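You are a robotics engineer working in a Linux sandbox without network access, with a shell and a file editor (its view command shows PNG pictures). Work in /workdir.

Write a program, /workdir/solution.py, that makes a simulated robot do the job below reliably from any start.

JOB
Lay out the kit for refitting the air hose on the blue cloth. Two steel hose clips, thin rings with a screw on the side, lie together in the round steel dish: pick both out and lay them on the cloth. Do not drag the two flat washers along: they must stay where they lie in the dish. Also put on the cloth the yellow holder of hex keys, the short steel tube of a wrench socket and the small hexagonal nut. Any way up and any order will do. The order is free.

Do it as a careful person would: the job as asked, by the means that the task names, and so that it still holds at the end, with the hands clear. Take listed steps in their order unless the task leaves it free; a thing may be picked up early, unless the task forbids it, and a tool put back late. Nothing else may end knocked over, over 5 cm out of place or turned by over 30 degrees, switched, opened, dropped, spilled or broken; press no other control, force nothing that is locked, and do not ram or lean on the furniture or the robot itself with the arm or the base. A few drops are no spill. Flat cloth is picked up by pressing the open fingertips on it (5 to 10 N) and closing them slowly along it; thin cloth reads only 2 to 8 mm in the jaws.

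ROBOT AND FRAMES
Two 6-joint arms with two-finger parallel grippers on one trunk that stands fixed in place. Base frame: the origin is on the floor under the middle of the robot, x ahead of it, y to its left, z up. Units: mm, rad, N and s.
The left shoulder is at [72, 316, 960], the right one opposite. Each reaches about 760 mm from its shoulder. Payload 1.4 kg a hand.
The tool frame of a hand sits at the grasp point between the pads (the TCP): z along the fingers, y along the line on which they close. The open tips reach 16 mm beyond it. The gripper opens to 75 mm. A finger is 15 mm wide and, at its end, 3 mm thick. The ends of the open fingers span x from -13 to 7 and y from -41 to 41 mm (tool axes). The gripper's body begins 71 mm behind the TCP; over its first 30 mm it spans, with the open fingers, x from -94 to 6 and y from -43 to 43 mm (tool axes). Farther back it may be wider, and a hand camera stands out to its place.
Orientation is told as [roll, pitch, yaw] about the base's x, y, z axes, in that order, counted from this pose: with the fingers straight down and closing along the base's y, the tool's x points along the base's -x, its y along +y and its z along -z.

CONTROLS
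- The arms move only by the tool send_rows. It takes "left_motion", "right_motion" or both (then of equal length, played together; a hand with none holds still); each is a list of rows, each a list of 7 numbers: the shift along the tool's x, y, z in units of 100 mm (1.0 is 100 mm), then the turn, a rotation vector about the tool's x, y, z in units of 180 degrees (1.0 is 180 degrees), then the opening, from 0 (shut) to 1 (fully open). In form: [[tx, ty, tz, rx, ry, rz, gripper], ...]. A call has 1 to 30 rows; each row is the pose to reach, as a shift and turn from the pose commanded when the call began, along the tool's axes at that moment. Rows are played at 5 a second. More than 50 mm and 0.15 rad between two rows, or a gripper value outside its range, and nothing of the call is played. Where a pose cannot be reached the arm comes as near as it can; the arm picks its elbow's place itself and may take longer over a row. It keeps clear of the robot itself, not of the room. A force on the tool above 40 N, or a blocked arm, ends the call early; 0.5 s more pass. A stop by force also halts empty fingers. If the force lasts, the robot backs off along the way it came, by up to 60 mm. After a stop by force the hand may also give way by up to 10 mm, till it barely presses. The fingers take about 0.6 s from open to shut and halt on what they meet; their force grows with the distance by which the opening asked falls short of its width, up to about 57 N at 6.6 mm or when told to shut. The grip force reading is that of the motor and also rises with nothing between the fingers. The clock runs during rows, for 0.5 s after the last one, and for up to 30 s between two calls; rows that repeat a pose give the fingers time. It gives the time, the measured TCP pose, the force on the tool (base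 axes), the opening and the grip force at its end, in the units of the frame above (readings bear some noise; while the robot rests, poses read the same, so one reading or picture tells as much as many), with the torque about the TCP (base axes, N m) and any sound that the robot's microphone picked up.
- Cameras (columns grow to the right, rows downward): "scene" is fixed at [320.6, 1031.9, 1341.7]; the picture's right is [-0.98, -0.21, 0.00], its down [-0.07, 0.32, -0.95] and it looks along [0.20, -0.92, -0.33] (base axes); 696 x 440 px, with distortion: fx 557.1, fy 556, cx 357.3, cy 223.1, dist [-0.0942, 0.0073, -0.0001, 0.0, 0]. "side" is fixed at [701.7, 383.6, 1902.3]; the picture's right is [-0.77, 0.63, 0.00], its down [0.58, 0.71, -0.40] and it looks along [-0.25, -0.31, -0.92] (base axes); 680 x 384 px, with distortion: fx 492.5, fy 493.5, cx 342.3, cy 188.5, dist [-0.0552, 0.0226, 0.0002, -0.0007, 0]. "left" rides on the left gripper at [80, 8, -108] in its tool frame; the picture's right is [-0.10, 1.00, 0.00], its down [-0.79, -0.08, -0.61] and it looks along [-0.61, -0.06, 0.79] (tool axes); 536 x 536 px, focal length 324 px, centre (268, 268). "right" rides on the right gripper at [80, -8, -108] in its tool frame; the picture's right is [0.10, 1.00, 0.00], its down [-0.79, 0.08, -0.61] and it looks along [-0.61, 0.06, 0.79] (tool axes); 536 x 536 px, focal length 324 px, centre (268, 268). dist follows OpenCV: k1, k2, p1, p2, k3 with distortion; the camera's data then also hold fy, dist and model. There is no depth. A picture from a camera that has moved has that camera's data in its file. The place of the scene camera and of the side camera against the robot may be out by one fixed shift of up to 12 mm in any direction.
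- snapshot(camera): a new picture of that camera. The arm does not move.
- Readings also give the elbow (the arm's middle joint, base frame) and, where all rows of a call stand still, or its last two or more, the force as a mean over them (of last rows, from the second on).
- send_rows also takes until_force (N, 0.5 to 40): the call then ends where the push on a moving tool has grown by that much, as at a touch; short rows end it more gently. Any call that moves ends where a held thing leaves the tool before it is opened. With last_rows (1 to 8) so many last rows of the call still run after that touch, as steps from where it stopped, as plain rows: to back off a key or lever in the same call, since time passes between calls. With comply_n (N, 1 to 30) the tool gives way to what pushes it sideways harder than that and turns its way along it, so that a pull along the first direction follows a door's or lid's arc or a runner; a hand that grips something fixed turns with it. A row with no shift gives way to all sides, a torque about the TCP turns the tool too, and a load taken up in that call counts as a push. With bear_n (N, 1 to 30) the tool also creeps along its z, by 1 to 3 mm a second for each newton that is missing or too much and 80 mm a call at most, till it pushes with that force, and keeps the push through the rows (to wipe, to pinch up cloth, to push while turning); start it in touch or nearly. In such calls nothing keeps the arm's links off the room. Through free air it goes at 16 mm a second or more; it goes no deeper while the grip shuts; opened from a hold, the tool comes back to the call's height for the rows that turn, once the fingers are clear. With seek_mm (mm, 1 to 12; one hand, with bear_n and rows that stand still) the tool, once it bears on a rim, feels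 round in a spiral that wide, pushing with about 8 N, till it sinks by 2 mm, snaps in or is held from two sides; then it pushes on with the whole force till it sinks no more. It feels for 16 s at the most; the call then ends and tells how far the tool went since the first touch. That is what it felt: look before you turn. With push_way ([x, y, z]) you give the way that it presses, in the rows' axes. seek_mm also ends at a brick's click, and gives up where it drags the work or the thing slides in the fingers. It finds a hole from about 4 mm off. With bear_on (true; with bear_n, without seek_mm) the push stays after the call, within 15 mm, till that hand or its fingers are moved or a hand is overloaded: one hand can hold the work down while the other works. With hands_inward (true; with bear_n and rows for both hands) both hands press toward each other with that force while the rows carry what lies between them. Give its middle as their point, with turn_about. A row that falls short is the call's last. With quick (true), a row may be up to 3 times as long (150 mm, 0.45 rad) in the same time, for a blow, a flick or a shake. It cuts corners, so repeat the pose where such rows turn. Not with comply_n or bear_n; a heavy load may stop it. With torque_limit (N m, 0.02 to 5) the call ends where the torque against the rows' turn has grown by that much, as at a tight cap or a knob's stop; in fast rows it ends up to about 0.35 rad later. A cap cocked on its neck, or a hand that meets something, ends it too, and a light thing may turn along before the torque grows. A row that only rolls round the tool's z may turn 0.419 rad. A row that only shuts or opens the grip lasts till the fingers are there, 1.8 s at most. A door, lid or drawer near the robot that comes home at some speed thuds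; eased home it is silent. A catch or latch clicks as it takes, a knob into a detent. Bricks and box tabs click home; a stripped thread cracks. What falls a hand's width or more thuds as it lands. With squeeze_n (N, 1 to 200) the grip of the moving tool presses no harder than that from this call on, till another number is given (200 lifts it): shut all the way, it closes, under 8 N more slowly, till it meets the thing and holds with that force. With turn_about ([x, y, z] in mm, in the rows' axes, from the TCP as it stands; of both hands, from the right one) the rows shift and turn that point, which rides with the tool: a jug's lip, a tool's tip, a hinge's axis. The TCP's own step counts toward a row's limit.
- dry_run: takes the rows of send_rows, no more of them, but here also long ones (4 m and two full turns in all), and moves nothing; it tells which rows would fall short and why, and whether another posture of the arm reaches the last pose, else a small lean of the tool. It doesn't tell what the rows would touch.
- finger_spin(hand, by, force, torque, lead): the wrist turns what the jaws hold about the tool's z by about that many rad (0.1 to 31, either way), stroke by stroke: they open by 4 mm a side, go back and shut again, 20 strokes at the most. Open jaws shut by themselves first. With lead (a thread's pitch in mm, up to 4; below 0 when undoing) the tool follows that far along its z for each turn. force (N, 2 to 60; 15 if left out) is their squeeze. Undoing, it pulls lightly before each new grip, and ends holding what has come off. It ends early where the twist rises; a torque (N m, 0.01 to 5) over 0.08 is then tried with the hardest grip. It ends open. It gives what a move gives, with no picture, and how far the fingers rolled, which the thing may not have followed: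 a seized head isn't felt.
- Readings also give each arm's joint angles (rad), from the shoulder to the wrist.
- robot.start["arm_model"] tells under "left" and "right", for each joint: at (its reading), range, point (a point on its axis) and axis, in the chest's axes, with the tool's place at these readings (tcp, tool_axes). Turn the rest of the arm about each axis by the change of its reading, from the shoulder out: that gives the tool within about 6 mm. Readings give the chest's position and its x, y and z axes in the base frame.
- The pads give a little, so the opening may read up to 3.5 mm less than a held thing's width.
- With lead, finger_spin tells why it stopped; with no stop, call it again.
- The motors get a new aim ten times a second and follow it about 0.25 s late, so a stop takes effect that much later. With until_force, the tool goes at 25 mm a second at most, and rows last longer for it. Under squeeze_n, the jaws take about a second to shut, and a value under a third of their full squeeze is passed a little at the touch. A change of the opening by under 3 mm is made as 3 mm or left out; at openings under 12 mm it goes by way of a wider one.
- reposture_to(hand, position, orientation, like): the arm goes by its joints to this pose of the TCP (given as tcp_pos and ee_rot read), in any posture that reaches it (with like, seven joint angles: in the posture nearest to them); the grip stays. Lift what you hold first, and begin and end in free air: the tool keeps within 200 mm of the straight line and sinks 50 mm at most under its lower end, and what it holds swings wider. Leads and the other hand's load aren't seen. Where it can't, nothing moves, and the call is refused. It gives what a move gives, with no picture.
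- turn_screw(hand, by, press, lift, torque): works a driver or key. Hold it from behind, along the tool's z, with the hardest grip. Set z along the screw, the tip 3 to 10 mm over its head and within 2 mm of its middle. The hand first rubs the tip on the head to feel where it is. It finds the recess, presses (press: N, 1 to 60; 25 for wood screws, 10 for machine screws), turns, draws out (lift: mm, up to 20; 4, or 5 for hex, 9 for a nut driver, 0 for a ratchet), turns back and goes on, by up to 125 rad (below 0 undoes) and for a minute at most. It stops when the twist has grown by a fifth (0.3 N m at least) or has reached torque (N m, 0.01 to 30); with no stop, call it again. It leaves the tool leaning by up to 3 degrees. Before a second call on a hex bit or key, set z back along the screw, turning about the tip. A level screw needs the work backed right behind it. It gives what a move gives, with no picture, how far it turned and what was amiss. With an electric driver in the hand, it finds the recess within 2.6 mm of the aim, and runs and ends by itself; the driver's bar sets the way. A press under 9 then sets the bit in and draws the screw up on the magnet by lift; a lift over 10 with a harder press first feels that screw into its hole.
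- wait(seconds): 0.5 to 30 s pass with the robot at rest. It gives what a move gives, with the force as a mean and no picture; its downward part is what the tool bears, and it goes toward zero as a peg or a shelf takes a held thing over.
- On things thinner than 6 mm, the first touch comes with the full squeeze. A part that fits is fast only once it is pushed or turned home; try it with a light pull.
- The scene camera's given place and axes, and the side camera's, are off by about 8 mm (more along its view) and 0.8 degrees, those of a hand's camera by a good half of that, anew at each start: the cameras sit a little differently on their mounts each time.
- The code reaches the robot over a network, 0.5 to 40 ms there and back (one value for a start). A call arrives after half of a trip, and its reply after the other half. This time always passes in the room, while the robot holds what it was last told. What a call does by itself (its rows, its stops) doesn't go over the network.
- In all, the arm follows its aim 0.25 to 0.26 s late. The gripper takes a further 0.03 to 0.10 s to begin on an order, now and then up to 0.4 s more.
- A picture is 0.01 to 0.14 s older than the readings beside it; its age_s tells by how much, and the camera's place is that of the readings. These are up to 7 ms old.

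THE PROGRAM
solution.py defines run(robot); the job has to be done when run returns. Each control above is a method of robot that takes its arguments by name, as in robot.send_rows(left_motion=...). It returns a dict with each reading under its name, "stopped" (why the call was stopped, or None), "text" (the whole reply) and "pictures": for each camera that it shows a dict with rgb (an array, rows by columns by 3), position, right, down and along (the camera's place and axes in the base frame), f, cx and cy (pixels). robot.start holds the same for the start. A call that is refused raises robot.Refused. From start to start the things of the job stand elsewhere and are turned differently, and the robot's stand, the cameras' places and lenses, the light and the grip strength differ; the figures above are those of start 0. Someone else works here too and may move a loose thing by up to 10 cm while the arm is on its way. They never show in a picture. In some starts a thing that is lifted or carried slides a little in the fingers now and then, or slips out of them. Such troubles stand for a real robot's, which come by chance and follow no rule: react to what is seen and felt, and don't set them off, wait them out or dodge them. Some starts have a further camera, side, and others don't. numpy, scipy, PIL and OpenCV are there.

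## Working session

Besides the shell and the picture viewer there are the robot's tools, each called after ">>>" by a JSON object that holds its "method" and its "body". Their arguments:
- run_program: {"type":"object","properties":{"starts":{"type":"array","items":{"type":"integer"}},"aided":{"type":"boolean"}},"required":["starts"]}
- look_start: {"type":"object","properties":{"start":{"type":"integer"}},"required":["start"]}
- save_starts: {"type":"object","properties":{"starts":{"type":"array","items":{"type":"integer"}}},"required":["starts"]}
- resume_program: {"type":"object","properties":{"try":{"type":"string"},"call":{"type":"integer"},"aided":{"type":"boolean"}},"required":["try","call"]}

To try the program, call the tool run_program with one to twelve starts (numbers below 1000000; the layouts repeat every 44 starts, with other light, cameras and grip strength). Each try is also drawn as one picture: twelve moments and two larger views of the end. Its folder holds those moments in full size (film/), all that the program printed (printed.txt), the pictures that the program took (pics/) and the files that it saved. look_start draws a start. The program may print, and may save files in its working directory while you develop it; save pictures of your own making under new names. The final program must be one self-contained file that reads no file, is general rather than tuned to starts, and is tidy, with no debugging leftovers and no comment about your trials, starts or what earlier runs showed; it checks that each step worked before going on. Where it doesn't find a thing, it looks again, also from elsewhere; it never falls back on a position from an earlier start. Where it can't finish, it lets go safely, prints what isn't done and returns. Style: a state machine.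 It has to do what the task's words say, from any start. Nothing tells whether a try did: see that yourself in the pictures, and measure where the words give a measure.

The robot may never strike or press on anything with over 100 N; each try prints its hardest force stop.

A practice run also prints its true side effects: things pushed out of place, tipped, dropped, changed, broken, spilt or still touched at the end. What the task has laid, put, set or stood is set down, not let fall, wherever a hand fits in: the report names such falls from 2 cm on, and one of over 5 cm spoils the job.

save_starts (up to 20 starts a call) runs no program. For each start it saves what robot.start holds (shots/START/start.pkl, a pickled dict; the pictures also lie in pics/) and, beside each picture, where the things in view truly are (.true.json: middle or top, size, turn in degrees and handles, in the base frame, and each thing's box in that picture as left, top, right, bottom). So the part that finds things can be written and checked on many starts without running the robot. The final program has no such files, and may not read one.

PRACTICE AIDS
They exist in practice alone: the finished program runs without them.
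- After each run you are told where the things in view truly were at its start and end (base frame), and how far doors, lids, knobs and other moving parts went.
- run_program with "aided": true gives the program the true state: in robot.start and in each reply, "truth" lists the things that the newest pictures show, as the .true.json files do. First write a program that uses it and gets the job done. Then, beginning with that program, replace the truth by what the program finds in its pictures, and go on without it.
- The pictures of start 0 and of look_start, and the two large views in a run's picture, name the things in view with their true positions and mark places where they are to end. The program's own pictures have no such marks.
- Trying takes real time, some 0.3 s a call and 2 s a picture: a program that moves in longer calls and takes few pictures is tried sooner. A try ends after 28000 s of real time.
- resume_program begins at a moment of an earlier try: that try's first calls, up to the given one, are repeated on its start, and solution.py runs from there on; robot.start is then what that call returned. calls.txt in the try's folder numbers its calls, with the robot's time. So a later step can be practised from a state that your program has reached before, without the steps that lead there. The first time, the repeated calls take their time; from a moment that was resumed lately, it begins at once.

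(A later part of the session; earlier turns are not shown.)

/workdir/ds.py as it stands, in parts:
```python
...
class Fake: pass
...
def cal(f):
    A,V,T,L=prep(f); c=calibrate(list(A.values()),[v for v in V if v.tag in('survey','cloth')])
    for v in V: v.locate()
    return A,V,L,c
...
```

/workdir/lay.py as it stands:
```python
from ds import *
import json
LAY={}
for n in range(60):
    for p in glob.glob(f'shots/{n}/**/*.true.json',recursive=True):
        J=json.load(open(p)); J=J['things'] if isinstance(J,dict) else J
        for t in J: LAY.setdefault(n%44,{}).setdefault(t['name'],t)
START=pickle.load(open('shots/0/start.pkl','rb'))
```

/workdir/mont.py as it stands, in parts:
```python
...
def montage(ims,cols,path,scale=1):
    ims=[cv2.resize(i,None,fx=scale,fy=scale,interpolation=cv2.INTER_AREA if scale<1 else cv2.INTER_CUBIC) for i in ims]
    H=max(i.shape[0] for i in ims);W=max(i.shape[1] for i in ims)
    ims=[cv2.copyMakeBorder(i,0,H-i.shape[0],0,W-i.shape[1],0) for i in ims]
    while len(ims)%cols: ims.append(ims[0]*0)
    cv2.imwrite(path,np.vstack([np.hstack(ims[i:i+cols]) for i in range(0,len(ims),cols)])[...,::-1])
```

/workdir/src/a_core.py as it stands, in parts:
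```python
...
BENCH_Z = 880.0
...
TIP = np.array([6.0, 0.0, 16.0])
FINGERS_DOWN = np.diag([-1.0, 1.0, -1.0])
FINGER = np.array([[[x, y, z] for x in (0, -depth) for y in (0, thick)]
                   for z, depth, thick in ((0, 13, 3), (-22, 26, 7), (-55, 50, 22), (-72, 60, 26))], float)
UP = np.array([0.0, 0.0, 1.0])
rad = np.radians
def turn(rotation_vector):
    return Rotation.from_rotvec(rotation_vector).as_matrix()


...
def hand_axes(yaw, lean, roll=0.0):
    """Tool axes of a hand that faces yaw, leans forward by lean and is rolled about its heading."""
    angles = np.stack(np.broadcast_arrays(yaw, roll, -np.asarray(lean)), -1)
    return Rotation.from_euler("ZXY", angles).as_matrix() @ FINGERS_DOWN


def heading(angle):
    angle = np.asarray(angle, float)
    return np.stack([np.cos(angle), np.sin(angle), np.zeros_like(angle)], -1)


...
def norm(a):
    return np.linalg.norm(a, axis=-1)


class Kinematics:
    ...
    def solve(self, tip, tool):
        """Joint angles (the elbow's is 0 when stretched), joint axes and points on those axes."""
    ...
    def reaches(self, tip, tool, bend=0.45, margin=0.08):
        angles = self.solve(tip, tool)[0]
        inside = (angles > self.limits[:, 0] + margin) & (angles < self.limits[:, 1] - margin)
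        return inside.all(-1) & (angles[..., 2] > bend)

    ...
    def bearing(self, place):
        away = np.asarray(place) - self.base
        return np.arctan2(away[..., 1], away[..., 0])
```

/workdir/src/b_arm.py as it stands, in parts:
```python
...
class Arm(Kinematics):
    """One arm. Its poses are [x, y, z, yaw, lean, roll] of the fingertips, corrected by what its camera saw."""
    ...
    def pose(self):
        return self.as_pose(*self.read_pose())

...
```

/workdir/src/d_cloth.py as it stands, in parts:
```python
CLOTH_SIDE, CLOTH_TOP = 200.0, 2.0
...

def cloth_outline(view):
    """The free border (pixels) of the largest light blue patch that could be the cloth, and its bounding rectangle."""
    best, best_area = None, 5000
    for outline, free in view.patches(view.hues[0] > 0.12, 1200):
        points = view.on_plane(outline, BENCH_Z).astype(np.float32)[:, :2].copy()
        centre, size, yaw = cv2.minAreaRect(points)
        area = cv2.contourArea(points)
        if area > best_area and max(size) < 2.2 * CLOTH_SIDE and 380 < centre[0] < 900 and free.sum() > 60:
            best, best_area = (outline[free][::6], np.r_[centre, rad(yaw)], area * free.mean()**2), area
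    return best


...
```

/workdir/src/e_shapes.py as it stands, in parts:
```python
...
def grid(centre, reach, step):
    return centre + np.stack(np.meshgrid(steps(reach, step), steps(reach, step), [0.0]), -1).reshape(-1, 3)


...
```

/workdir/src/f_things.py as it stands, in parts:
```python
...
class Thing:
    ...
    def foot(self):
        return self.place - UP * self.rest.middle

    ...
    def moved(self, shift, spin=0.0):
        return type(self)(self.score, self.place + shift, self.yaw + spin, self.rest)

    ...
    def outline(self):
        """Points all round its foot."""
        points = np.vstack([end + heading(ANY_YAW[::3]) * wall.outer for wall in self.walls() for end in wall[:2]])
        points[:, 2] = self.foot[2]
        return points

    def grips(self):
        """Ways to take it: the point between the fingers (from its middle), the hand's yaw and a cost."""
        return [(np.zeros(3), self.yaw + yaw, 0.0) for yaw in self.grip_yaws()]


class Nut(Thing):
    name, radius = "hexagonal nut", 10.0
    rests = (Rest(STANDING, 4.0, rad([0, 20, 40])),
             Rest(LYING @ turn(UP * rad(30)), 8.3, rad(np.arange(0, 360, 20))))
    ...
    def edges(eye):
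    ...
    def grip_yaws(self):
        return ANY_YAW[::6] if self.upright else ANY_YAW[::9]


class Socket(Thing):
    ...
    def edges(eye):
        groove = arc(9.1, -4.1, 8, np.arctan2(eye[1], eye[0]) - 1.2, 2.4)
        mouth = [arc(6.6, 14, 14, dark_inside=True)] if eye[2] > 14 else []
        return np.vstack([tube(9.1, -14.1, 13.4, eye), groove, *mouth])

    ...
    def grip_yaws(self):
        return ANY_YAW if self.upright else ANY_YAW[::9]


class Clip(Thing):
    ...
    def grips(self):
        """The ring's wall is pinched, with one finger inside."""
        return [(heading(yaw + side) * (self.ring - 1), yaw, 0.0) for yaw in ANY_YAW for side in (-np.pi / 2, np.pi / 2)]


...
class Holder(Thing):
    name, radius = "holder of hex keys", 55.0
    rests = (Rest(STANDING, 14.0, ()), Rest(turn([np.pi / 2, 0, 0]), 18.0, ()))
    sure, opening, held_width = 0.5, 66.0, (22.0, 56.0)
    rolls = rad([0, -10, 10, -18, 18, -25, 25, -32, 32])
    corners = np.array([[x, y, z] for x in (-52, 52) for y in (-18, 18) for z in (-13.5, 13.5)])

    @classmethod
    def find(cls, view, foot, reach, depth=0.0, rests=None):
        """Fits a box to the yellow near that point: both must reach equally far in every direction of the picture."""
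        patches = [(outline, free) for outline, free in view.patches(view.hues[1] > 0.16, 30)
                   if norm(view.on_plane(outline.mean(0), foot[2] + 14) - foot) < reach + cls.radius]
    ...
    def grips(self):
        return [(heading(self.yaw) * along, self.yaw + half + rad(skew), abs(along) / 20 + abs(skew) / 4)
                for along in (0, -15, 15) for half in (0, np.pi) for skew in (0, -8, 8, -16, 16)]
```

View /workdir/start0/pics/000_side.png

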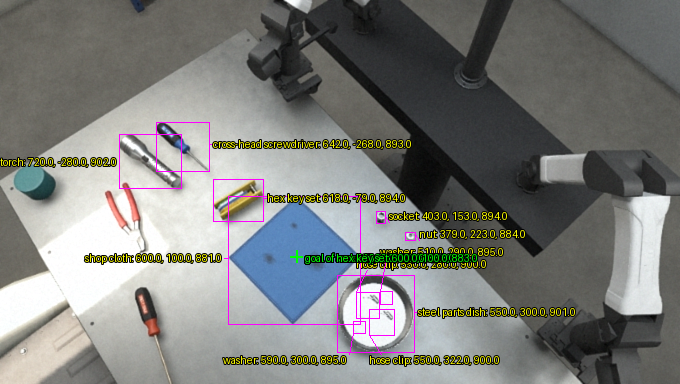

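```bash
cd /workdir && ls runs runs/007_* runs/006_0* 2>/dev/null | head -80; cat mont.py; cat t20.py; python3 -c "
from lay import *
for k,t in LAY[0].items(): print(k,t)
"
```

```text
runs:
004_start1
005_start10
005_start19
005_start25
005_start7
006_start0
006_start2
006_start4
007_start11
007_start12
007_start24
007_start25
007_start3
007_start30
007_start39
007_start5
007_start7
007_start8
008_start11
008_start2
008_start24
009_start11
009_start2
009_start24

runs/007_start11:
calls.txt
film
film.png
log.pkl
pics
printed.txt
solution.py

runs/007_start12:
calls.txt
film
film.png
log.pkl
pics
printed.txt
solution.py

runs/007_start24:
calls.txt
film
film.png
log.pkl
pics
printed.txt
solution.py

runs/007_start25:
calls.txt
film
film.png
log.pkl
pics
printed.txt
solution.py

runs/007_start3:
calls.txt
film
film.png
log.pkl
pics
printed.txt
solution.py

runs/007_start30:
calls.txt
film
film.png
log.pkl
pics
printed.txt
solution.py

import cv2,numpy as np
def montage(ims,cols,path,scale=1):
    ims=[cv2.resize(i,None,fx=scale,fy=scale,interpolation=cv2.INTER_AREA if scale<1 else cv2.INTER_CUBIC) for i in ims]
    H=max(i.shape[0] for i in ims);W=max(i.shape[1] for i in ims)
    ims=[cv2.copyMakeBorder(i,0,H-i.shape[0],0,W-i.shape[1],0) for i in ims]
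    while len(ims)%cols: ims.append(ims[0]*0)
    cv2.imwrite(path,np.vstack([np.hstack(ims[i:i+cols]) for i in range(0,len(ims),cols)])[...,::-1])
from lay import *
K={h:Kinematics(START,h) for h in('left','right')}
print(np.degrees(K['left'].limits))
for n in sorted(LAY):
    t=LAY[n].get('hex key set'); 
    if not t: print(n,'none'); continue
    c=np.array(t['centre']); c[2]=882; a=rad(t['yaw']); cl=np.array(LAY[n]['shop cloth']['centre'])
    G=np.array([cl+[x,y,0] for x in(-50,0,50) for y in(-50,0,50)])
    best=[]
    for h,k in K.items():
        O=np.array([(a+s+m,l,r,o,m) for s in(-np.pi,0,np.pi) for m in rad([0,-10,10,-20,20]) for l in rad(np.arange(10,51,5)) for r in rad([0,-10,10,-20,20,-30,30]) for o in(0,-15,15)])
        R=hand_axes(*O[:,:3].T); P=c+heading(a)*O[:,3:4]
        ok=k.reaches(P,R,0.4)&k.reaches(P+UP*50,R,0.25)
        cost=np.degrees(np.abs(O[:,2])+np.abs(O[:,4])*1.01+O[:,1]*0.1)+np.abs(O[:,3])*.2
        for i in np.argsort(cost+1e6*~ok)[:200]:
            if not ok[i]: break
            if any(k.reaches(G,hand_axes(k.bearing(G)+d,O[i,1],O[i,2])).any() for d in rad([-60,-30,0,30,60])):
                best.append((cost[i],h,np.degrees([(O[i,0]-k.bearing(c)+np.pi)%(2*np.pi)-np.pi,O[i,1],O[i,2],O[i,4]]).round(),O[i,3],norm((c-k.base)[:2]).round())); break
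    print(n,c[:2],t['yaw'],cl[:2],*[b[1:] for b in sorted(best)[:1]])
hose clip {'name': 'hose clip', 'centre': [550.0, 280.0, 900.0], 'size': [42.0, 49.0, 12.0], 'yaw': -90.0, 'tilt': 0, 'foot_top_z': [894.0, 906.0], 'box': [356, 292, 379, 318]}
shop cloth {'name': 'shop cloth', 'centre': [600.0, 100.0, 881.0], 'corners': [[710.0, 11.0, 883.0], [689.0, 210.0, 881.0], [491.0, 188.0, 881.0], [513.0, -9.0, 881.0]], 'top_z': 883.0, 'own_corners': [[491.0, 188.0, 881.0], [513.0, -9.0, 881.0], [710.0, 11.0, 883.0], [689.0, 210.0, 881.0]], 'lies_open': 1.0, 'box': [228, 196, 360, 324]}
nut {'name': 'nut', 'centre': [379.0, 223.0, 884.0], 'size': [19.0, 16.0, 8.0], 'yaw': -162.0, 'tilt': 0, 'foot_top_z': [880.0, 888.0], 'box': [405, 232, 415, 240]}
socket {'name': 'socket', 'centre': [403.0, 153.0, 894.0], 'size': [19.0, 18.0, 28.0], 'yaw': 52.0, 'tilt': 0, 'foot_top_z': [880.0, 908.0], 'box': [376, 211, 385, 223]}
hex key set {'name': 'hex key set', 'centre': [618.0, -79.0, 894.0], 'size': [105.0, 36.0, 28.0], 'yaw': 176.0, 'tilt': 0, 'foot_top_z': [880.0, 908.0], 'box': [213, 179, 263, 221]}
washer {'name': 'washer', 'centre': [590.0, 300.0, 895.0], 'size': [24.0, 24.0, 3.0], 'yaw': -90.0, 'tilt': 0, 'foot_top_z': [894.0, 897.0], 'box': [353, 321, 365, 333]}
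cross-head screwdriver {'name': 'cross-head screwdriver', 'centre': [642.0, -268.0, 893.0], 'size': [178.0, 31.0, 27.0], 'yaw': -82.0, 'tilt': 0, 'foot_top_z': [880.0, 907.0], 'box': [156, 122, 209, 171]}
lid {'name': 'lid', 'centre': [530.0, -220.0, 537.0], 'size': [40.0, 40.0, 22.0], 'yaw': -80.0, 'tilt': 0, 'foot_top_z': [526.0, 548.0]}
steel parts dish {'name': 'steel parts dish', 'centre': [550.0, 300.0, 901.0], 'size': [150.0, 146.0, 42.0], 'yaw': -90.0, 'tilt': 0, 'foot_top_z': [880.0, 922.0], 'box': [337, 275, 414, 352]}
torch {'name': 'torch', 'centre': [720.0, -280.0, 902.0], 'size': [167.0, 44.0, 44.0], 'yaw': -78.0, 'tilt': 0, 'foot_top_z': [880.0, 924.0], 'handles': [[714.0, -257.0, 898.0]], 'box': [119, 134, 181, 188]}
data key {'name': 'data key', 'centre': [681.0, 600.0, 907.0], 'handles': [[681.0, 600.0, 909.0]], 'moves': 'slides', 'axis': [0.0, 0.0, -1.0], 'now': -0.0, 'shut_open': [0.0, 2.0]}
```

```bash
cd /workdir && cat > t25.py <<'E'
from ds import *
A,V,L,c=cal('runs/006_start0')
ims=[v.rgb for v in V if v.tag in('hose clip','nut','socket','hex key set')][:12]
print([(v.arm.side,v.tag) for v in V])
montage(ims,4,'mine/m.png',0.7)
E
python3 t25.py; python3 - <<'E'
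import sys; sys.path.insert(0,'/workdir')
import os; os.chdir('/workdir')
from lay import *
for n in sorted(LAY):
    g=lambda k:(tuple(int(x) for x in LAY[n][k]['centre'][:2]) if k in LAY[n] else None)
    print(n,'cloth',g('shop cloth'),'hold',g('hex key set'),LAY[n].get('hex key set',{}).get('yaw'),'sock',g('socket'),'nut',g('nut'),[ (k[:6],*g(k)) for k,t in LAY[n].items() if k not in('shop cloth','hex key set','socket','nut','hose clip','washer','steel parts dish') and t['centre'][2]>870 and t['centre'][0]<680])
E
```

```text
[('left', 'survey'), ('left', 'survey'), ('left', 'survey'), ('left', 'survey'), ('left', 'survey'), ('left', 'survey'), ('left', 'cloth'), ('left', 'hose clip'), ('left', 'hose clip'), ('left', 'hose clip'), ('left', 'nut'), ('left', 'nut'), ('left', 'nut'), ('left', 'socket'), ('left', 'socket'), ('left', 'socket'), ('right', 'survey'), ('right', 'survey'), ('right', 'survey'), ('right', 'survey'), ('right', 'survey'), ('right', 'survey'), ('right', 'cloth'), ('right', 'hex key set'), ('right', 'hex key set'), ('right', 'hex key set')]
0 cloth (600, 100) hold (618, -79) 176.0 sock (403, 153) nut (379, 223) [('cross-', 642, -268)]
1 cloth (600, -200) hold (545, -411) -38.0 sock (381, -88) nut (366, 63) []
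2 cloth (600, -200) hold (438, -468) 10.0 sock (453, -283) nut (424, 115) []
3 cloth (600, -200) hold (434, -441) -45.0 sock (435, -184) nut (396, 69) []
4 cloth (600, -150) hold (452, -438) -36.0 sock (403, -128) nut (394, -49) []
5 cloth (600, 100) hold (493, -211) -19.0 sock (370, 187) nut (479, 421) [('cross-', 642, -268)]
6 cloth (600, 100) hold (506, -118) 48.0 sock (427, 89) nut (399, 185) [('cross-', 642, -268)]
7 cloth (600, 0) hold (530, -147) 164.0 sock (358, 151) nut (337, 236) [('cross-', 642, -368)]
8 cloth (600, -300) hold (405, -465) 55.0 sock (400, -270) nut (401, 20) []
9 cloth (600, -200) hold (556, -429) 53.0 sock (447, -162) nut (431, -73) []
10 cloth (600, 0) hold (626, -160) 1.0 sock (450, -68) nut (466, 64) [('cross-', 642, -368)]
11 cloth (600, 100) hold (623, -106) 132.0 sock (395, 26) nut (385, 192) [('cross-', 642, -268)]
12 cloth (600, 100) hold (663, -70) -103.0 sock (449, 54) nut (413, 186) [('cross-', 642, -268)]
13 cloth (600, -200) hold (635, -400) -23.0 sock (396, -132) nut (389, -1) []
14 cloth (600, 100) hold (457, -98) -12.0 sock (448, 76) nut (421, 201) [('cross-', 642, -268)]
15 cloth (600, -200) hold (460, -411) 31.0 sock (388, -182) nut (414, 28) []
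16 cloth (600, -150) hold (667, -320) 158.0 sock (423, -156) nut (360, 160) []
17 cloth (600, -150) hold (642, -339) -55.0 sock (466, -228) nut (395, 60) []
18 cloth (600, -200) hold (418, -407) -36.0 sock (472, -155) nut (345, -70) []
19 cloth (600, 0) hold (508, -316) -143.0 sock (421, 85) nut (349, 163) [('cross-', 642, -368)]
20 cloth (600, -200) hold (456, -433) 28.0 sock (431, -169) nut (396, -25) []
21 cloth (600, -250) hold (602, -387) 4.0 sock (460, -324) nut (429, 85) []
23 cloth (600, -200) hold (514, -368) 159.0 sock (363, -169) nut (478, -134) []
24 cloth (600, -200) hold (574, -435) -79.0 sock (392, -66) nut (516, 110) []
25 cloth (600, -100) hold (491, -309) -154.0 sock (408, 32) nut (475, 221) [('cross-', 642, -468)]
26 cloth (600, 100) hold (429, -163) 66.0 sock (341, 108) nut (412, 267) [('cross-', 642, -268)]
27 cloth (600, -200) hold (461, -471) -91.0 sock (386, -83) nut (412, 93) []
28 cloth (600, -200) hold (489, -472) -56.0 sock (347, -161) nut (368, -102) []
29 cloth (600, -200) hold (591, -409) 78.0 sock (420, -144) nut (339, 59) []
30 cloth (600, 200) hold (595, 38) -23.0 sock (417, 122) nut (377, 520) [('cross-', 642, -168)]
31 cloth (600, -200) hold (502, -433) 95.0 sock (476, -225) nut (397, 42) []
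32 cloth (600, -200) hold (639, -391) -96.0 sock (420, -24) nut (480, 109) []
34 cloth (600, 100) hold (460, -177) -2.0 sock (430, 223) nut (428, 182) [('cross-', 642, -268)]
35 cloth (600, -200) hold (580, -356) 147.0 sock (423, -145) nut (477, 122) []
36 cloth (600, -200) hold (509, -411) -28.0 sock (351, -185) nut (445, -18) []
37 cloth (600, -150) hold (454, -377) -111.0 sock (449, -9) nut (361, 89) []
38 cloth (600, -250) hold (599, -422) 163.0 sock (364, -261) nut (358, 69) []
39 cloth (650, 50) hold (702, -183) 4.0 sock (465, 160) nut (416, 217) []
40 cloth (600, -300) hold (512, -541) -173.0 sock (428, -149) nut (408, 20) []
41 cloth (600, -200) hold (623, -350) -171.0 sock (410, -4) nut (411, 46) []
42 cloth (600, -250) hold (469, -466) -176.0 sock (345, -89) nut (387, -133) []
43 cloth (600, -200) hold (539, -408) 149.0 sock (380, -265) nut (354, -104) []
```

View /workdir/mine/m.png

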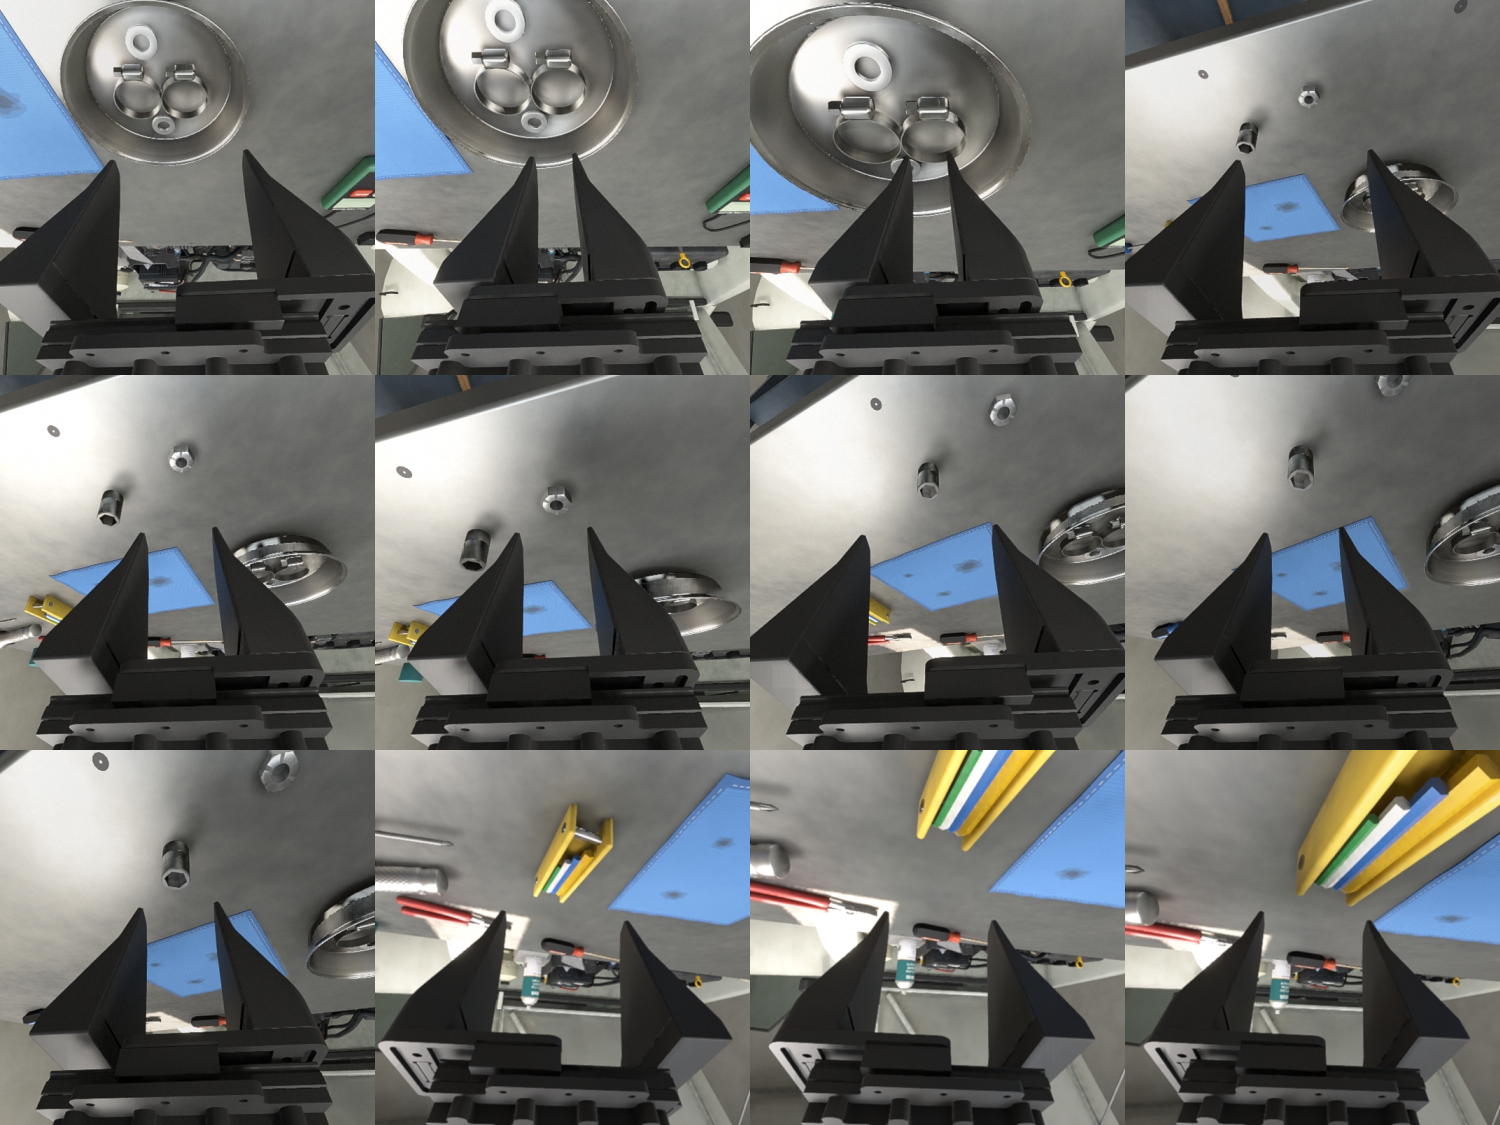

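```bash
cd /workdir && cat > src/g_plan.py <<'E'


LEANS = rad(np.arange(14, 49, 4))
CARRY_HEIGHTS = np.arange(28.0, 90.0, 4.0)
Grip = namedtuple("Grip", "offset yaw lean roll")
Plan = namedtuple("Plan", "cost arm grip spot")


def hand_points(opening):
    """Points on the fingers and on the camera, in tool axes from the fingertips."""
    levels = np.array([0, 7, 14, 22, 33, 44, 55, 72])
    depths, thicknesses = (np.interp(levels, -FINGER[:, 3, 2], size) for size in (FINGER[:, 3, 0], FINGER[:, 3, 1]))
    fingers = [[x * depth, side * (opening / 2 + y * thickness), -level]
               for level, depth, thickness in zip(levels, depths, thicknesses)
               for x in (0, 0.5, 1) for y in (0, 1) for side in (-1, 1)]
    box = np.array([[x, y, z] for x in (-21, 21) for y in (-29, -10, 10, 29) for z in (0, -24)])
    return np.vstack([fingers, CAMERA + box @ turn([0, -CAMERA_TILT, 0]).T])


def hand_at(poses, opening):
    return poses[:, None, :3] + hand_points(opening) @ np.swapaxes(hand_axes(*poses[:, 3:].T), 1, 2)


def riding(points, pose, poses):
    """Where points that the hand holds at one pose come to be at others, if only its place and yaw change."""
    return poses[:, None, :3] + (points - pose[:3]) @ np.swapaxes(turn(np.outer(poses[:, 3] - pose[3], UP)), 1, 2)


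def gap(points, walls):
    """The least distance between the walls and each set of points."""
    least = np.full(points.shape[:-2], 100.0)
    for a, b, inner, outer, top in walls:
        span, away = (b - a)[:2], points[..., :2] - a[:2]
        distance = norm(away - np.clip(away @ span / (span @ span + 1e-9), 0, 1)[..., None] * span)
        least = np.minimum(least, np.maximum(np.maximum(inner - distance, distance - outer), points[..., 2] - top).min(-1))
    return least


def shortfall(value, wanted, least):
    """A cost that grows from 0 to 4 as a value drops from wanted to least, and is endless below that."""
    return np.where(value < least, np.inf, 4 * (np.maximum(wanted - value, 0) / (wanted - least))**2)


def off_bearing(arm, place, yaw):
    return (yaw - arm.bearing(place) + np.pi) % (2 * np.pi) - np.pi


def pose_costs(arm, poses, opening, walls):
    """How hard it is for the arm to come down to each pose."""
    tips, tools = poses[:, :3], hand_axes(*poses[:, 3:].T)
    costs = shortfall(arm.solve(tips, tools)[0][:, 2], rad(55), rad(26)) + 0.5 * off_bearing(arm, tips, poses[:, 3])**2
    costs[~(arm.reaches(tips, tools) & arm.reaches(tips + UP * 45, tools, 0.15))] = np.inf
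    able = np.isfinite(costs)
    if able.any():
        costs[able] += 2 * shortfall(gap(hand_at(poses[able], opening), walls), 14, 2)
    return costs


def grip_pose(arm, thing, grip):
    """The pose in which the lower fingertip is on the surface and the pads are at the grip's point."""
    tip = thing.foot + grip.offset - heading(grip.yaw) * (9 - 11.5 * grip.lean)
    tip[2] += abs(np.sin(grip.roll)) * np.cos(grip.lean) * (thing.opening / 2 + 3)
    return np.r_[tip, arm.bearing(tip) + off_bearing(arm, tip, grip.yaw), grip.lean, grip.roll]


def best_grip(arm, thing, lean, walls):
    options = [(Grip(offset, yaw, lean, roll), cost + (roll / rad(12))**2)
               for offset, yaw, cost in thing.grips() for roll in thing.rolls]
    poses = np.array([grip_pose(arm, thing, grip) for grip, _ in options])
    costs = pose_costs(arm, poses, thing.opening, walls + thing.walls()[1:]) + [cost for _, cost in options]
    return costs.min(), options[costs.argmin()][0]


def best_spot(arm, thing, grip, cloth, walls):
    """The hand's pose for laying the thing on the cloth, well inside its edges and apart from other things."""
    start = grip_pose(arm, thing, grip)
    tips = grid(np.zeros(3), CLOTH_SIDE / 2, 10) @ turn(UP * cloth[2]).T + [*cloth[:2], BENCH_Z + CLOTH_TOP]
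    poses = np.vstack([np.c_[tips, arm.bearing(tips) + swing, np.tile([grip.lean, 0], (len(tips), 1))]
                       for swing in rad(np.arange(-60, 61, 15))])
    outlines = riding(thing.gripped(grip.yaw).outline(), np.r_[start[:2], thing.foot[2], start[3:]], poses)
    costs = shortfall(cloth_margin(cloth, outlines), 26, 8) + norm(poses[:, :2] - start[:2]) / 150
    for more in (lambda k: shortfall(gap(outlines[k], walls), 24, 7), lambda k: pose_costs(arm, poses[k], thing.opening, walls)):
        able = np.isfinite(costs)
        if able.any():
            costs[able] += more(able)
    return costs.min(), poses[costs.argmin()]


def best_plan(arms, thing, cloth, walls):
    """The easiest way to take the thing and lay it on the cloth with one lean of the hand, or None."""
    best = Plan(np.inf, None, None, None)
    for arm in arms:
        for lean in LEANS:
            cost, grip = best_grip(arm, thing, lean, walls)
            cost += ((lean - rad(20)) / rad(13))**2
            if cost < best.cost:
                more, spot = best_spot(arm, thing, grip, cloth, walls)
                best = min(best, Plan(cost + more, arm, grip, spot), key=lambda plan: plan.cost)
    return best if best.arm else None


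def carry_path(arm, thing, start, goal, walls):
    """Waypoints that keep the held thing low, and lead round other things rather than over them."""
    best_cost, best = np.inf, None
    share = np.linspace(0, 1, 17)[:, None]
    aside = np.r_[np.cross(UP, goal[:3] - start[:3]) / (norm((goal - start)[:2]) + 1), 0, 0, 0]
    for bulge in steps(150, 30):
        poses = start + (goal - start) * share + aside * bulge * np.sin(np.pi * share)
        points = np.concatenate([hand_at(poses, thing.opening), riding(thing.outline(), start, poses)], axis=1)
        blocked = np.array([gap(points + UP * height, walls) < 16 for height in CARRY_HEIGHTS[:-1]])
        heights = np.pad(CARRY_HEIGHTS[blocked.sum(0)], 1, mode="edge")
        poses[:, 2] += np.max([heights[:-2], heights[1:-1], heights[2:]], axis=0)
        beyond = ~arm.reaches(poses[:, :3], hand_axes(*poses[:, 3:].T), 0.2)
        cost = poses[:, 2].mean() + norm(np.diff(poses[:, :2], axis=0)).sum() / 15 + 100 * beyond.sum()
        if cost < best_cost:
            best_cost, best = cost, poses
    return best
E
python3 - <<'E'
import re
p='/workdir/src/a_core.py'; s=open(p).read()
s=s.replace("FINGERS_DOWN = np.diag","CAMERA, CAMERA_TILT = np.array([80.0, 0.0, -108.0]) - TIP, 0.657\nFINGERS_DOWN = np.diag",1); open(p,'w').write(s)
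p='/workdir/src/d_cloth.py'; s=open(p).read()
s=s.replace('''def cloth_outline(view):''','''def cloth_margin(cloth, points):
    """How far each set of points stays inside the cloth's edges."""
    local = (points[..., :2] - cloth[:2]) @ turn(UP * cloth[2])[:2, :2]
    return CLOTH_SIDE / 2 - np.abs(local).max((-1, -2))


def cloth_outline(view):''',1); open(p,'w').write(s)
p='/workdir/src/f_things.py'; s=open(p).read()
s=s.replace('''        return [(np.zeros(3), self.yaw + yaw, 0.0) for yaw in self.grip_yaws()]
''','''        return [(np.zeros(3), self.yaw + yaw, 0.0) for yaw in self.grip_yaws()]

    def gripped(self, hand_yaw):
        """The thing as it lies once the fingers have shut on it."""
        return self
''',1)
s=s.replace("sure, opening, held_width = 0.5, 66.0, (22.0, 56.0)","sure, opening, held_width = 0.5, 62.0, (22.0, 54.0)")
s=s.replace('''abs(along) / 20 + abs(skew) / 4)
                for along in (0, -15, 15) for half in (0, np.pi) for skew in (0, -8, 8, -16, 16)]
''','''(along / 14)**2 + (skew / 10)**2)
                for along in steps(30, 10) for half in (0, np.pi) for skew in steps(21, 7)]

    def gripped(self, hand_yaw):
        return self.moved(0.0, hand_yaw - self.yaw)
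''',1)
open(p,'w').write(s)
E
cat > t26.py <<'E'
from lay import *
import time
r=Fake(); r.start=START
A=[Arm(r,h) for h in('left','right')]
print([a.base for a in A])
def world(n):
    L=LAY[n]; c=np.array(L['shop cloth']['centre']); cloth=np.r_[c[:2],rad(6.3)]
    d=c+[-50,200,0]; d[2]=901
    mk=lambda K,p,y:K(1,p,y,K.rests[0])
    dish=mk(Dish,d,0); W=[mk(Washer,np.r_[d[:2]+o,895.5],0) for o in([40,0],[-40,-10])]
    it=[mk(Holder,L['hex key set']['centre'],rad(L['hex key set']['yaw']))]+[mk(Clip,np.r_[d[:2]+o,900],np.pi) for o in([4,-19.5],[4,21.75])]+[mk(Socket,L['socket']['centre'],0),mk(Nut,L['nut']['centre'],rad(L['nut']['yaw']))]
    return cloth,[dish]+W,it
if __name__=='__main__':
  for n in sorted(LAY):
    cloth,fixed,it=world(n); out=[]; t0=time.time()
    for i,t in enumerate(it):
        walls=[w for o in fixed+it if o is not t for w in o.walls()]
        p=best_plan(A,t,cloth,walls)
        if not p: out.append('NONE'); continue
        s=grip_pose(p.arm,t,p.grip); g=t.gripped(p.grip.yaw)
        path=carry_path(p.arm,g,s,p.spot,walls)
        b=lambda q:np.degrees(p.arm.solve(q[:3],hand_axes(*q[3:]))[0][2])
        pl=riding(g.place[None],np.r_[s[:2],t.foot[2],s[3:]],p.spot[None])[0,0]
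        it[i]=g.moved(pl-g.place,p.spot[3]-s[3])
        out.append(f"{p.arm.side[0]} c{p.cost:.0f} l{np.degrees(p.grip.lean):.0f}"+(f" r{np.degrees(p.grip.roll):.0f} o{norm(p.grip.offset):.0f}" if i==0 else '')+f" b{b(s):.0f}/{b(p.spot):.0f} h{path[:,2].max()-880:.0f}")
    print(n,' | '.join(out),f'{time.time()-t0:.0f}s',flush=True)
E
python3 t26.py
```

```text
[array([ 60.1, 300.1, 960. ]), array([  60.1, -299.9,  960. ])]
0 r c6 l46 r0 o0 b51/40 h30 | l c3 l22 b53/46 h62 | l c7 l34 b75/39 h62 | l c3 l30 b105/47 h42 | l c7 l22 b105/61 h30 4s
1 r c2 l26 r0 o0 b59/47 h30 | r c6 l34 b45/66 h62 | r c8 l42 b53/52 h62 | r c3 l22 b92/48 h34 | r c6 l22 b61/52 h30 4s
2 r c2 l26 r0 o0 b86/47 h30 | r c6 l34 b45/66 h62 | r c8 l42 b53/52 h62 | r c2 l22 b90/48 h30 | r c7 l34 b50/68 h30 4s
3 r c2 l26 r0 o0 b92/47 h30 | r c6 l34 b45/66 h62 | r c8 l42 b53/52 h62 | r c2 l22 b90/48 h34 | r c6 l26 b58/58 h30 4s
4 r c2 l30 r0 o0 b93/53 h30 | r c8 l38 b39/61 h62 | r c11 l46 b47/46 h62 | r c1 l22 b93/53 h30 | r c2 l26 b88/55 h30 4s
5 r c7 l46 r0 o0 b101/40 h30 | l c3 l22 b53/46 h62 | l c7 l34 b75/39 h62 | l c3 l30 b115/47 h42 | l c7 l22 b77/61 h30 4s
6 r c7 l46 r0 o0 b93/40 h30 | l c3 l22 b53/46 h62 | l c7 l34 b75/39 h62 | l c3 l30 b93/47 h42 | l c7 l22 b99/61 h34 4s
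7 r c3 l38 r0 o0 b76/48 h30 | l c5 l30 b63/48 h62 | l c9 l42 b75/45 h62 | l c4 l34 b119/47 h46 | l c11 l42 b136/49 h50 4s
8 r c3 l26 r0 o0 b79/49 h30 | r c4 l26 b48/56 h62 | r c8 l38 b66/46 h62 | r c2 l26 b108/50 h30 | r c4 l22 b67/69 h30 4s
9 r c3 l26 r-10 o0 b53/47 h33 | r c6 l34 b45/66 h62 | r c8 l42 b53/52 h62 | r c2 l22 b85/48 h34 | r c5 l22 b78/52 h30 4s
10 r c4 l38 r0 o0 b48/48 h30 | l c5 l30 b63/48 h62 | l c11 l42 b75/47 h62 | l c4 l34 b62/51 h42 | r c8 l46 b74/40 h50 4s
11 r c10 l46 r18 o0 b51/40 h35 | l c3 l22 b53/46 h62 | l c7 l34 b75/39 h62 | l c3 l30 b90/47 h42 | l c7 l22 b101/61 h30 4s
12 r c11 l46 r-18 o10 b36/45 h35 | l c3 l22 b53/46 h62 | l c7 l34 b75/41 h62 | l c4 l26 b76/54 h30 | l c6 l22 b96/61 h34 3s
13 r c3 l38 r0 o0 b47/60 h30 | r c6 l34 b45/66 h62 | r c8 l42 b53/52 h62 | r c1 l22 b95/60 h30 | r c3 l18 b68/57 h30 4s
14 l c4 l34 r-10 o0 b53/51 h33 | l c7 l34 b75/46 h62 | l c8 l30 b69/42 h62 | l c1 l22 b74/56 h30 | l c6 l26 b98/51 h50 4s
15 r c2 l26 r0 o0 b82/47 h30 | r c6 l34 b45/66 h62 | r c8 l42 b53/52 h62 | r c3 l22 b102/48 h30 | r c6 l22 b61/52 h30 4s
16 r c5 l38 r10 o10 b45/61 h33 | r c8 l38 b39/67 h62 | r c10 l46 b47/56 h62 | r c1 l22 b91/53 h30 | r c6 l34 b56/74 h46 4s
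17 r c5 l30 r18 o0 b45/53 h37 | r c8 l38 b39/68 h62 | r c10 l46 b47/51 h62 | r c3 l22 b85/52 h30 | r c6 l26 b65/49 h30 4s
18 r c2 l26 r0 o0 b99/47 h30 | r c6 l34 b45/66 h62 | r c8 l42 b53/54 h62 | r c2 l22 b77/48 h30 | r c6 l22 b97/52 h30 4s
19 r c4 l38 r0 o0 b87/48 h30 | l c5 l30 b63/48 h62 | l c9 l42 b75/45 h62 | l c3 l34 b99/47 h46 | l c11 l42 b130/49 h50 4s
20 r c2 l26 r0 o0 b81/47 h30 | r c6 l34 b45/66 h62 | r c8 l42 b53/52 h62 | r c2 l22 b90/48 h34 | r c6 l26 b84/63 h30 4s
21 r c2 l30 r0 o0 b47/57 h30 | r c5 l30 b47/63 h62 | r c7 l34 b48/42 h62 | r c3 l22 b88/51 h46 | r c6 l30 b55/74 h30 4s
23 r c1 l26 r0 o0 b76/47 h30 | r c6 l34 b45/66 h62 | r c8 l42 b53/52 h62 | r c3 l22 b106/48 h34 | r c5 l22 b71/52 h34 4s
24 r c3 l30 r10 o0 b49/56 h33 | r c6 l34 b45/66 h62 | r c8 l42 b53/52 h62 | r c3 l22 b87/48 h34 | l c10 l46 b94/44 h56 4s
25 r c2 l30 r0 o0 b87/48 h30 | l c9 l38 b65/38 h62 | l c17 l42 b58/30 h62 | r c4 l38 b87/43 h34 | l c14 l46 b107/37 h46 3s
26 l c7 l34 r18 o0 b44/51 h37 | l c7 l34 b75/46 h62 | l c8 l30 b69/42 h62 | l c2 l22 b104/56 h30 | l c7 l26 b105/51 h50 4s
27 r c3 l26 r0 o0 b67/47 h30 | r c6 l34 b45/66 h62 | r c8 l42 b53/52 h62 | r c3 l22 b91/48 h34 | r c6 l26 b49/58 h30 4s
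28 r c2 l26 r0 o0 b70/47 h30 | r c6 l34 b45/66 h62 | r c8 l42 b53/52 h62 | r c3 l22 b109/48 h34 | r c5 l22 b96/52 h30 4s
29 r c6 l26 r-18 o0 b49/47 h37 | r c6 l34 b45/66 h62 | r c8 l42 b53/52 h62 | r c3 l22 b90/48 h30 | r c6 l26 b77/63 h30 4s
30 l c3 l38 r0 o0 b43/55 h30 | l c3 l22 b52/54 h62 | l c6 l30 b64/37 h62 | l c2 l22 b89/57 h46 | l c6 l26 b96/49 h30 3s
31 r c3 l26 r0 o0 b56/47 h30 | r c6 l34 b45/66 h62 | r c8 l42 b53/52 h62 | r c2 l22 b82/48 h30 | r c6 l26 b68/63 h30 4s
32 r c8 l26 r25 o0 b44/47 h41 | r c6 l34 b45/66 h62 | r c8 l42 b53/52 h62 | r c3 l22 b72/48 h34 | r c8 l38 b47/80 h30 4s
34 r c7 l46 r0 o0 b111/40 h30 | l c3 l22 b53/46 h62 | l c7 l34 b75/39 h62 | l c4 l30 b95/47 h42 | l c6 l22 b90/61 h34 4s
35 r c1 l30 r0 o0 b55/56 h30 | r c6 l34 b45/66 h62 | r c8 l42 b53/52 h62 | r c3 l22 b90/48 h30 | r c9 l42 b43/52 h50 4s
36 r c2 l26 r0 o0 b74/47 h30 | r c6 l34 b45/66 h62 | r c8 l42 b53/52 h62 | r c3 l22 b110/48 h30 | r c6 l30 b63/63 h52 4s
37 r c3 l30 r0 o0 b74/53 h30 | r c8 l38 b39/68 h62 | r c10 l46 b47/51 h62 | r c4 l22 b60/52 h30 | r c7 l26 b62/49 h30 4s
38 r c2 l30 r0 o0 b46/57 h30 | r c5 l30 b47/63 h62 | r c7 l34 b48/42 h62 | r c4 l22 b111/51 h46 | r c6 l22 b62/58 h30 4s
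39 r c9 l46 r0 o10 b35/38 h30 | l c6 l34 b55/46 h62 | l c13 l46 b74/40 h62 | l c4 l38 b102/44 h30 | l c10 l46 b125/47 h50 3s
40 r c2 l30 r0 o0 b57/55 h30 | r c4 l26 b48/56 h62 | r c7 l34 b58/40 h62 | r c2 l22 b89/52 h30 | r c5 l22 b63/66 h30 4s
41 r c2 l34 r0 o0 b47/56 h30 | r c6 l34 b45/66 h62 | r c8 l42 b53/52 h62 | r c2 l26 b76/64 h34 | r c5 l22 b55/58 h34 4s
42 r c2 l26 r0 o0 b79/48 h30 | r c5 l30 b47/63 h62 | r c7 l34 b48/42 h62 | r c4 l22 b100/51 h46 | r c5 l22 b97/62 h30 4s
43 r c2 l26 r0 o0 b63/47 h30 | r c6 l34 b45/66 h62 | r c8 l42 b53/52 h62 | r c3 l22 b108/48 h30 | r c6 l22 b99/52 h30 4s
```

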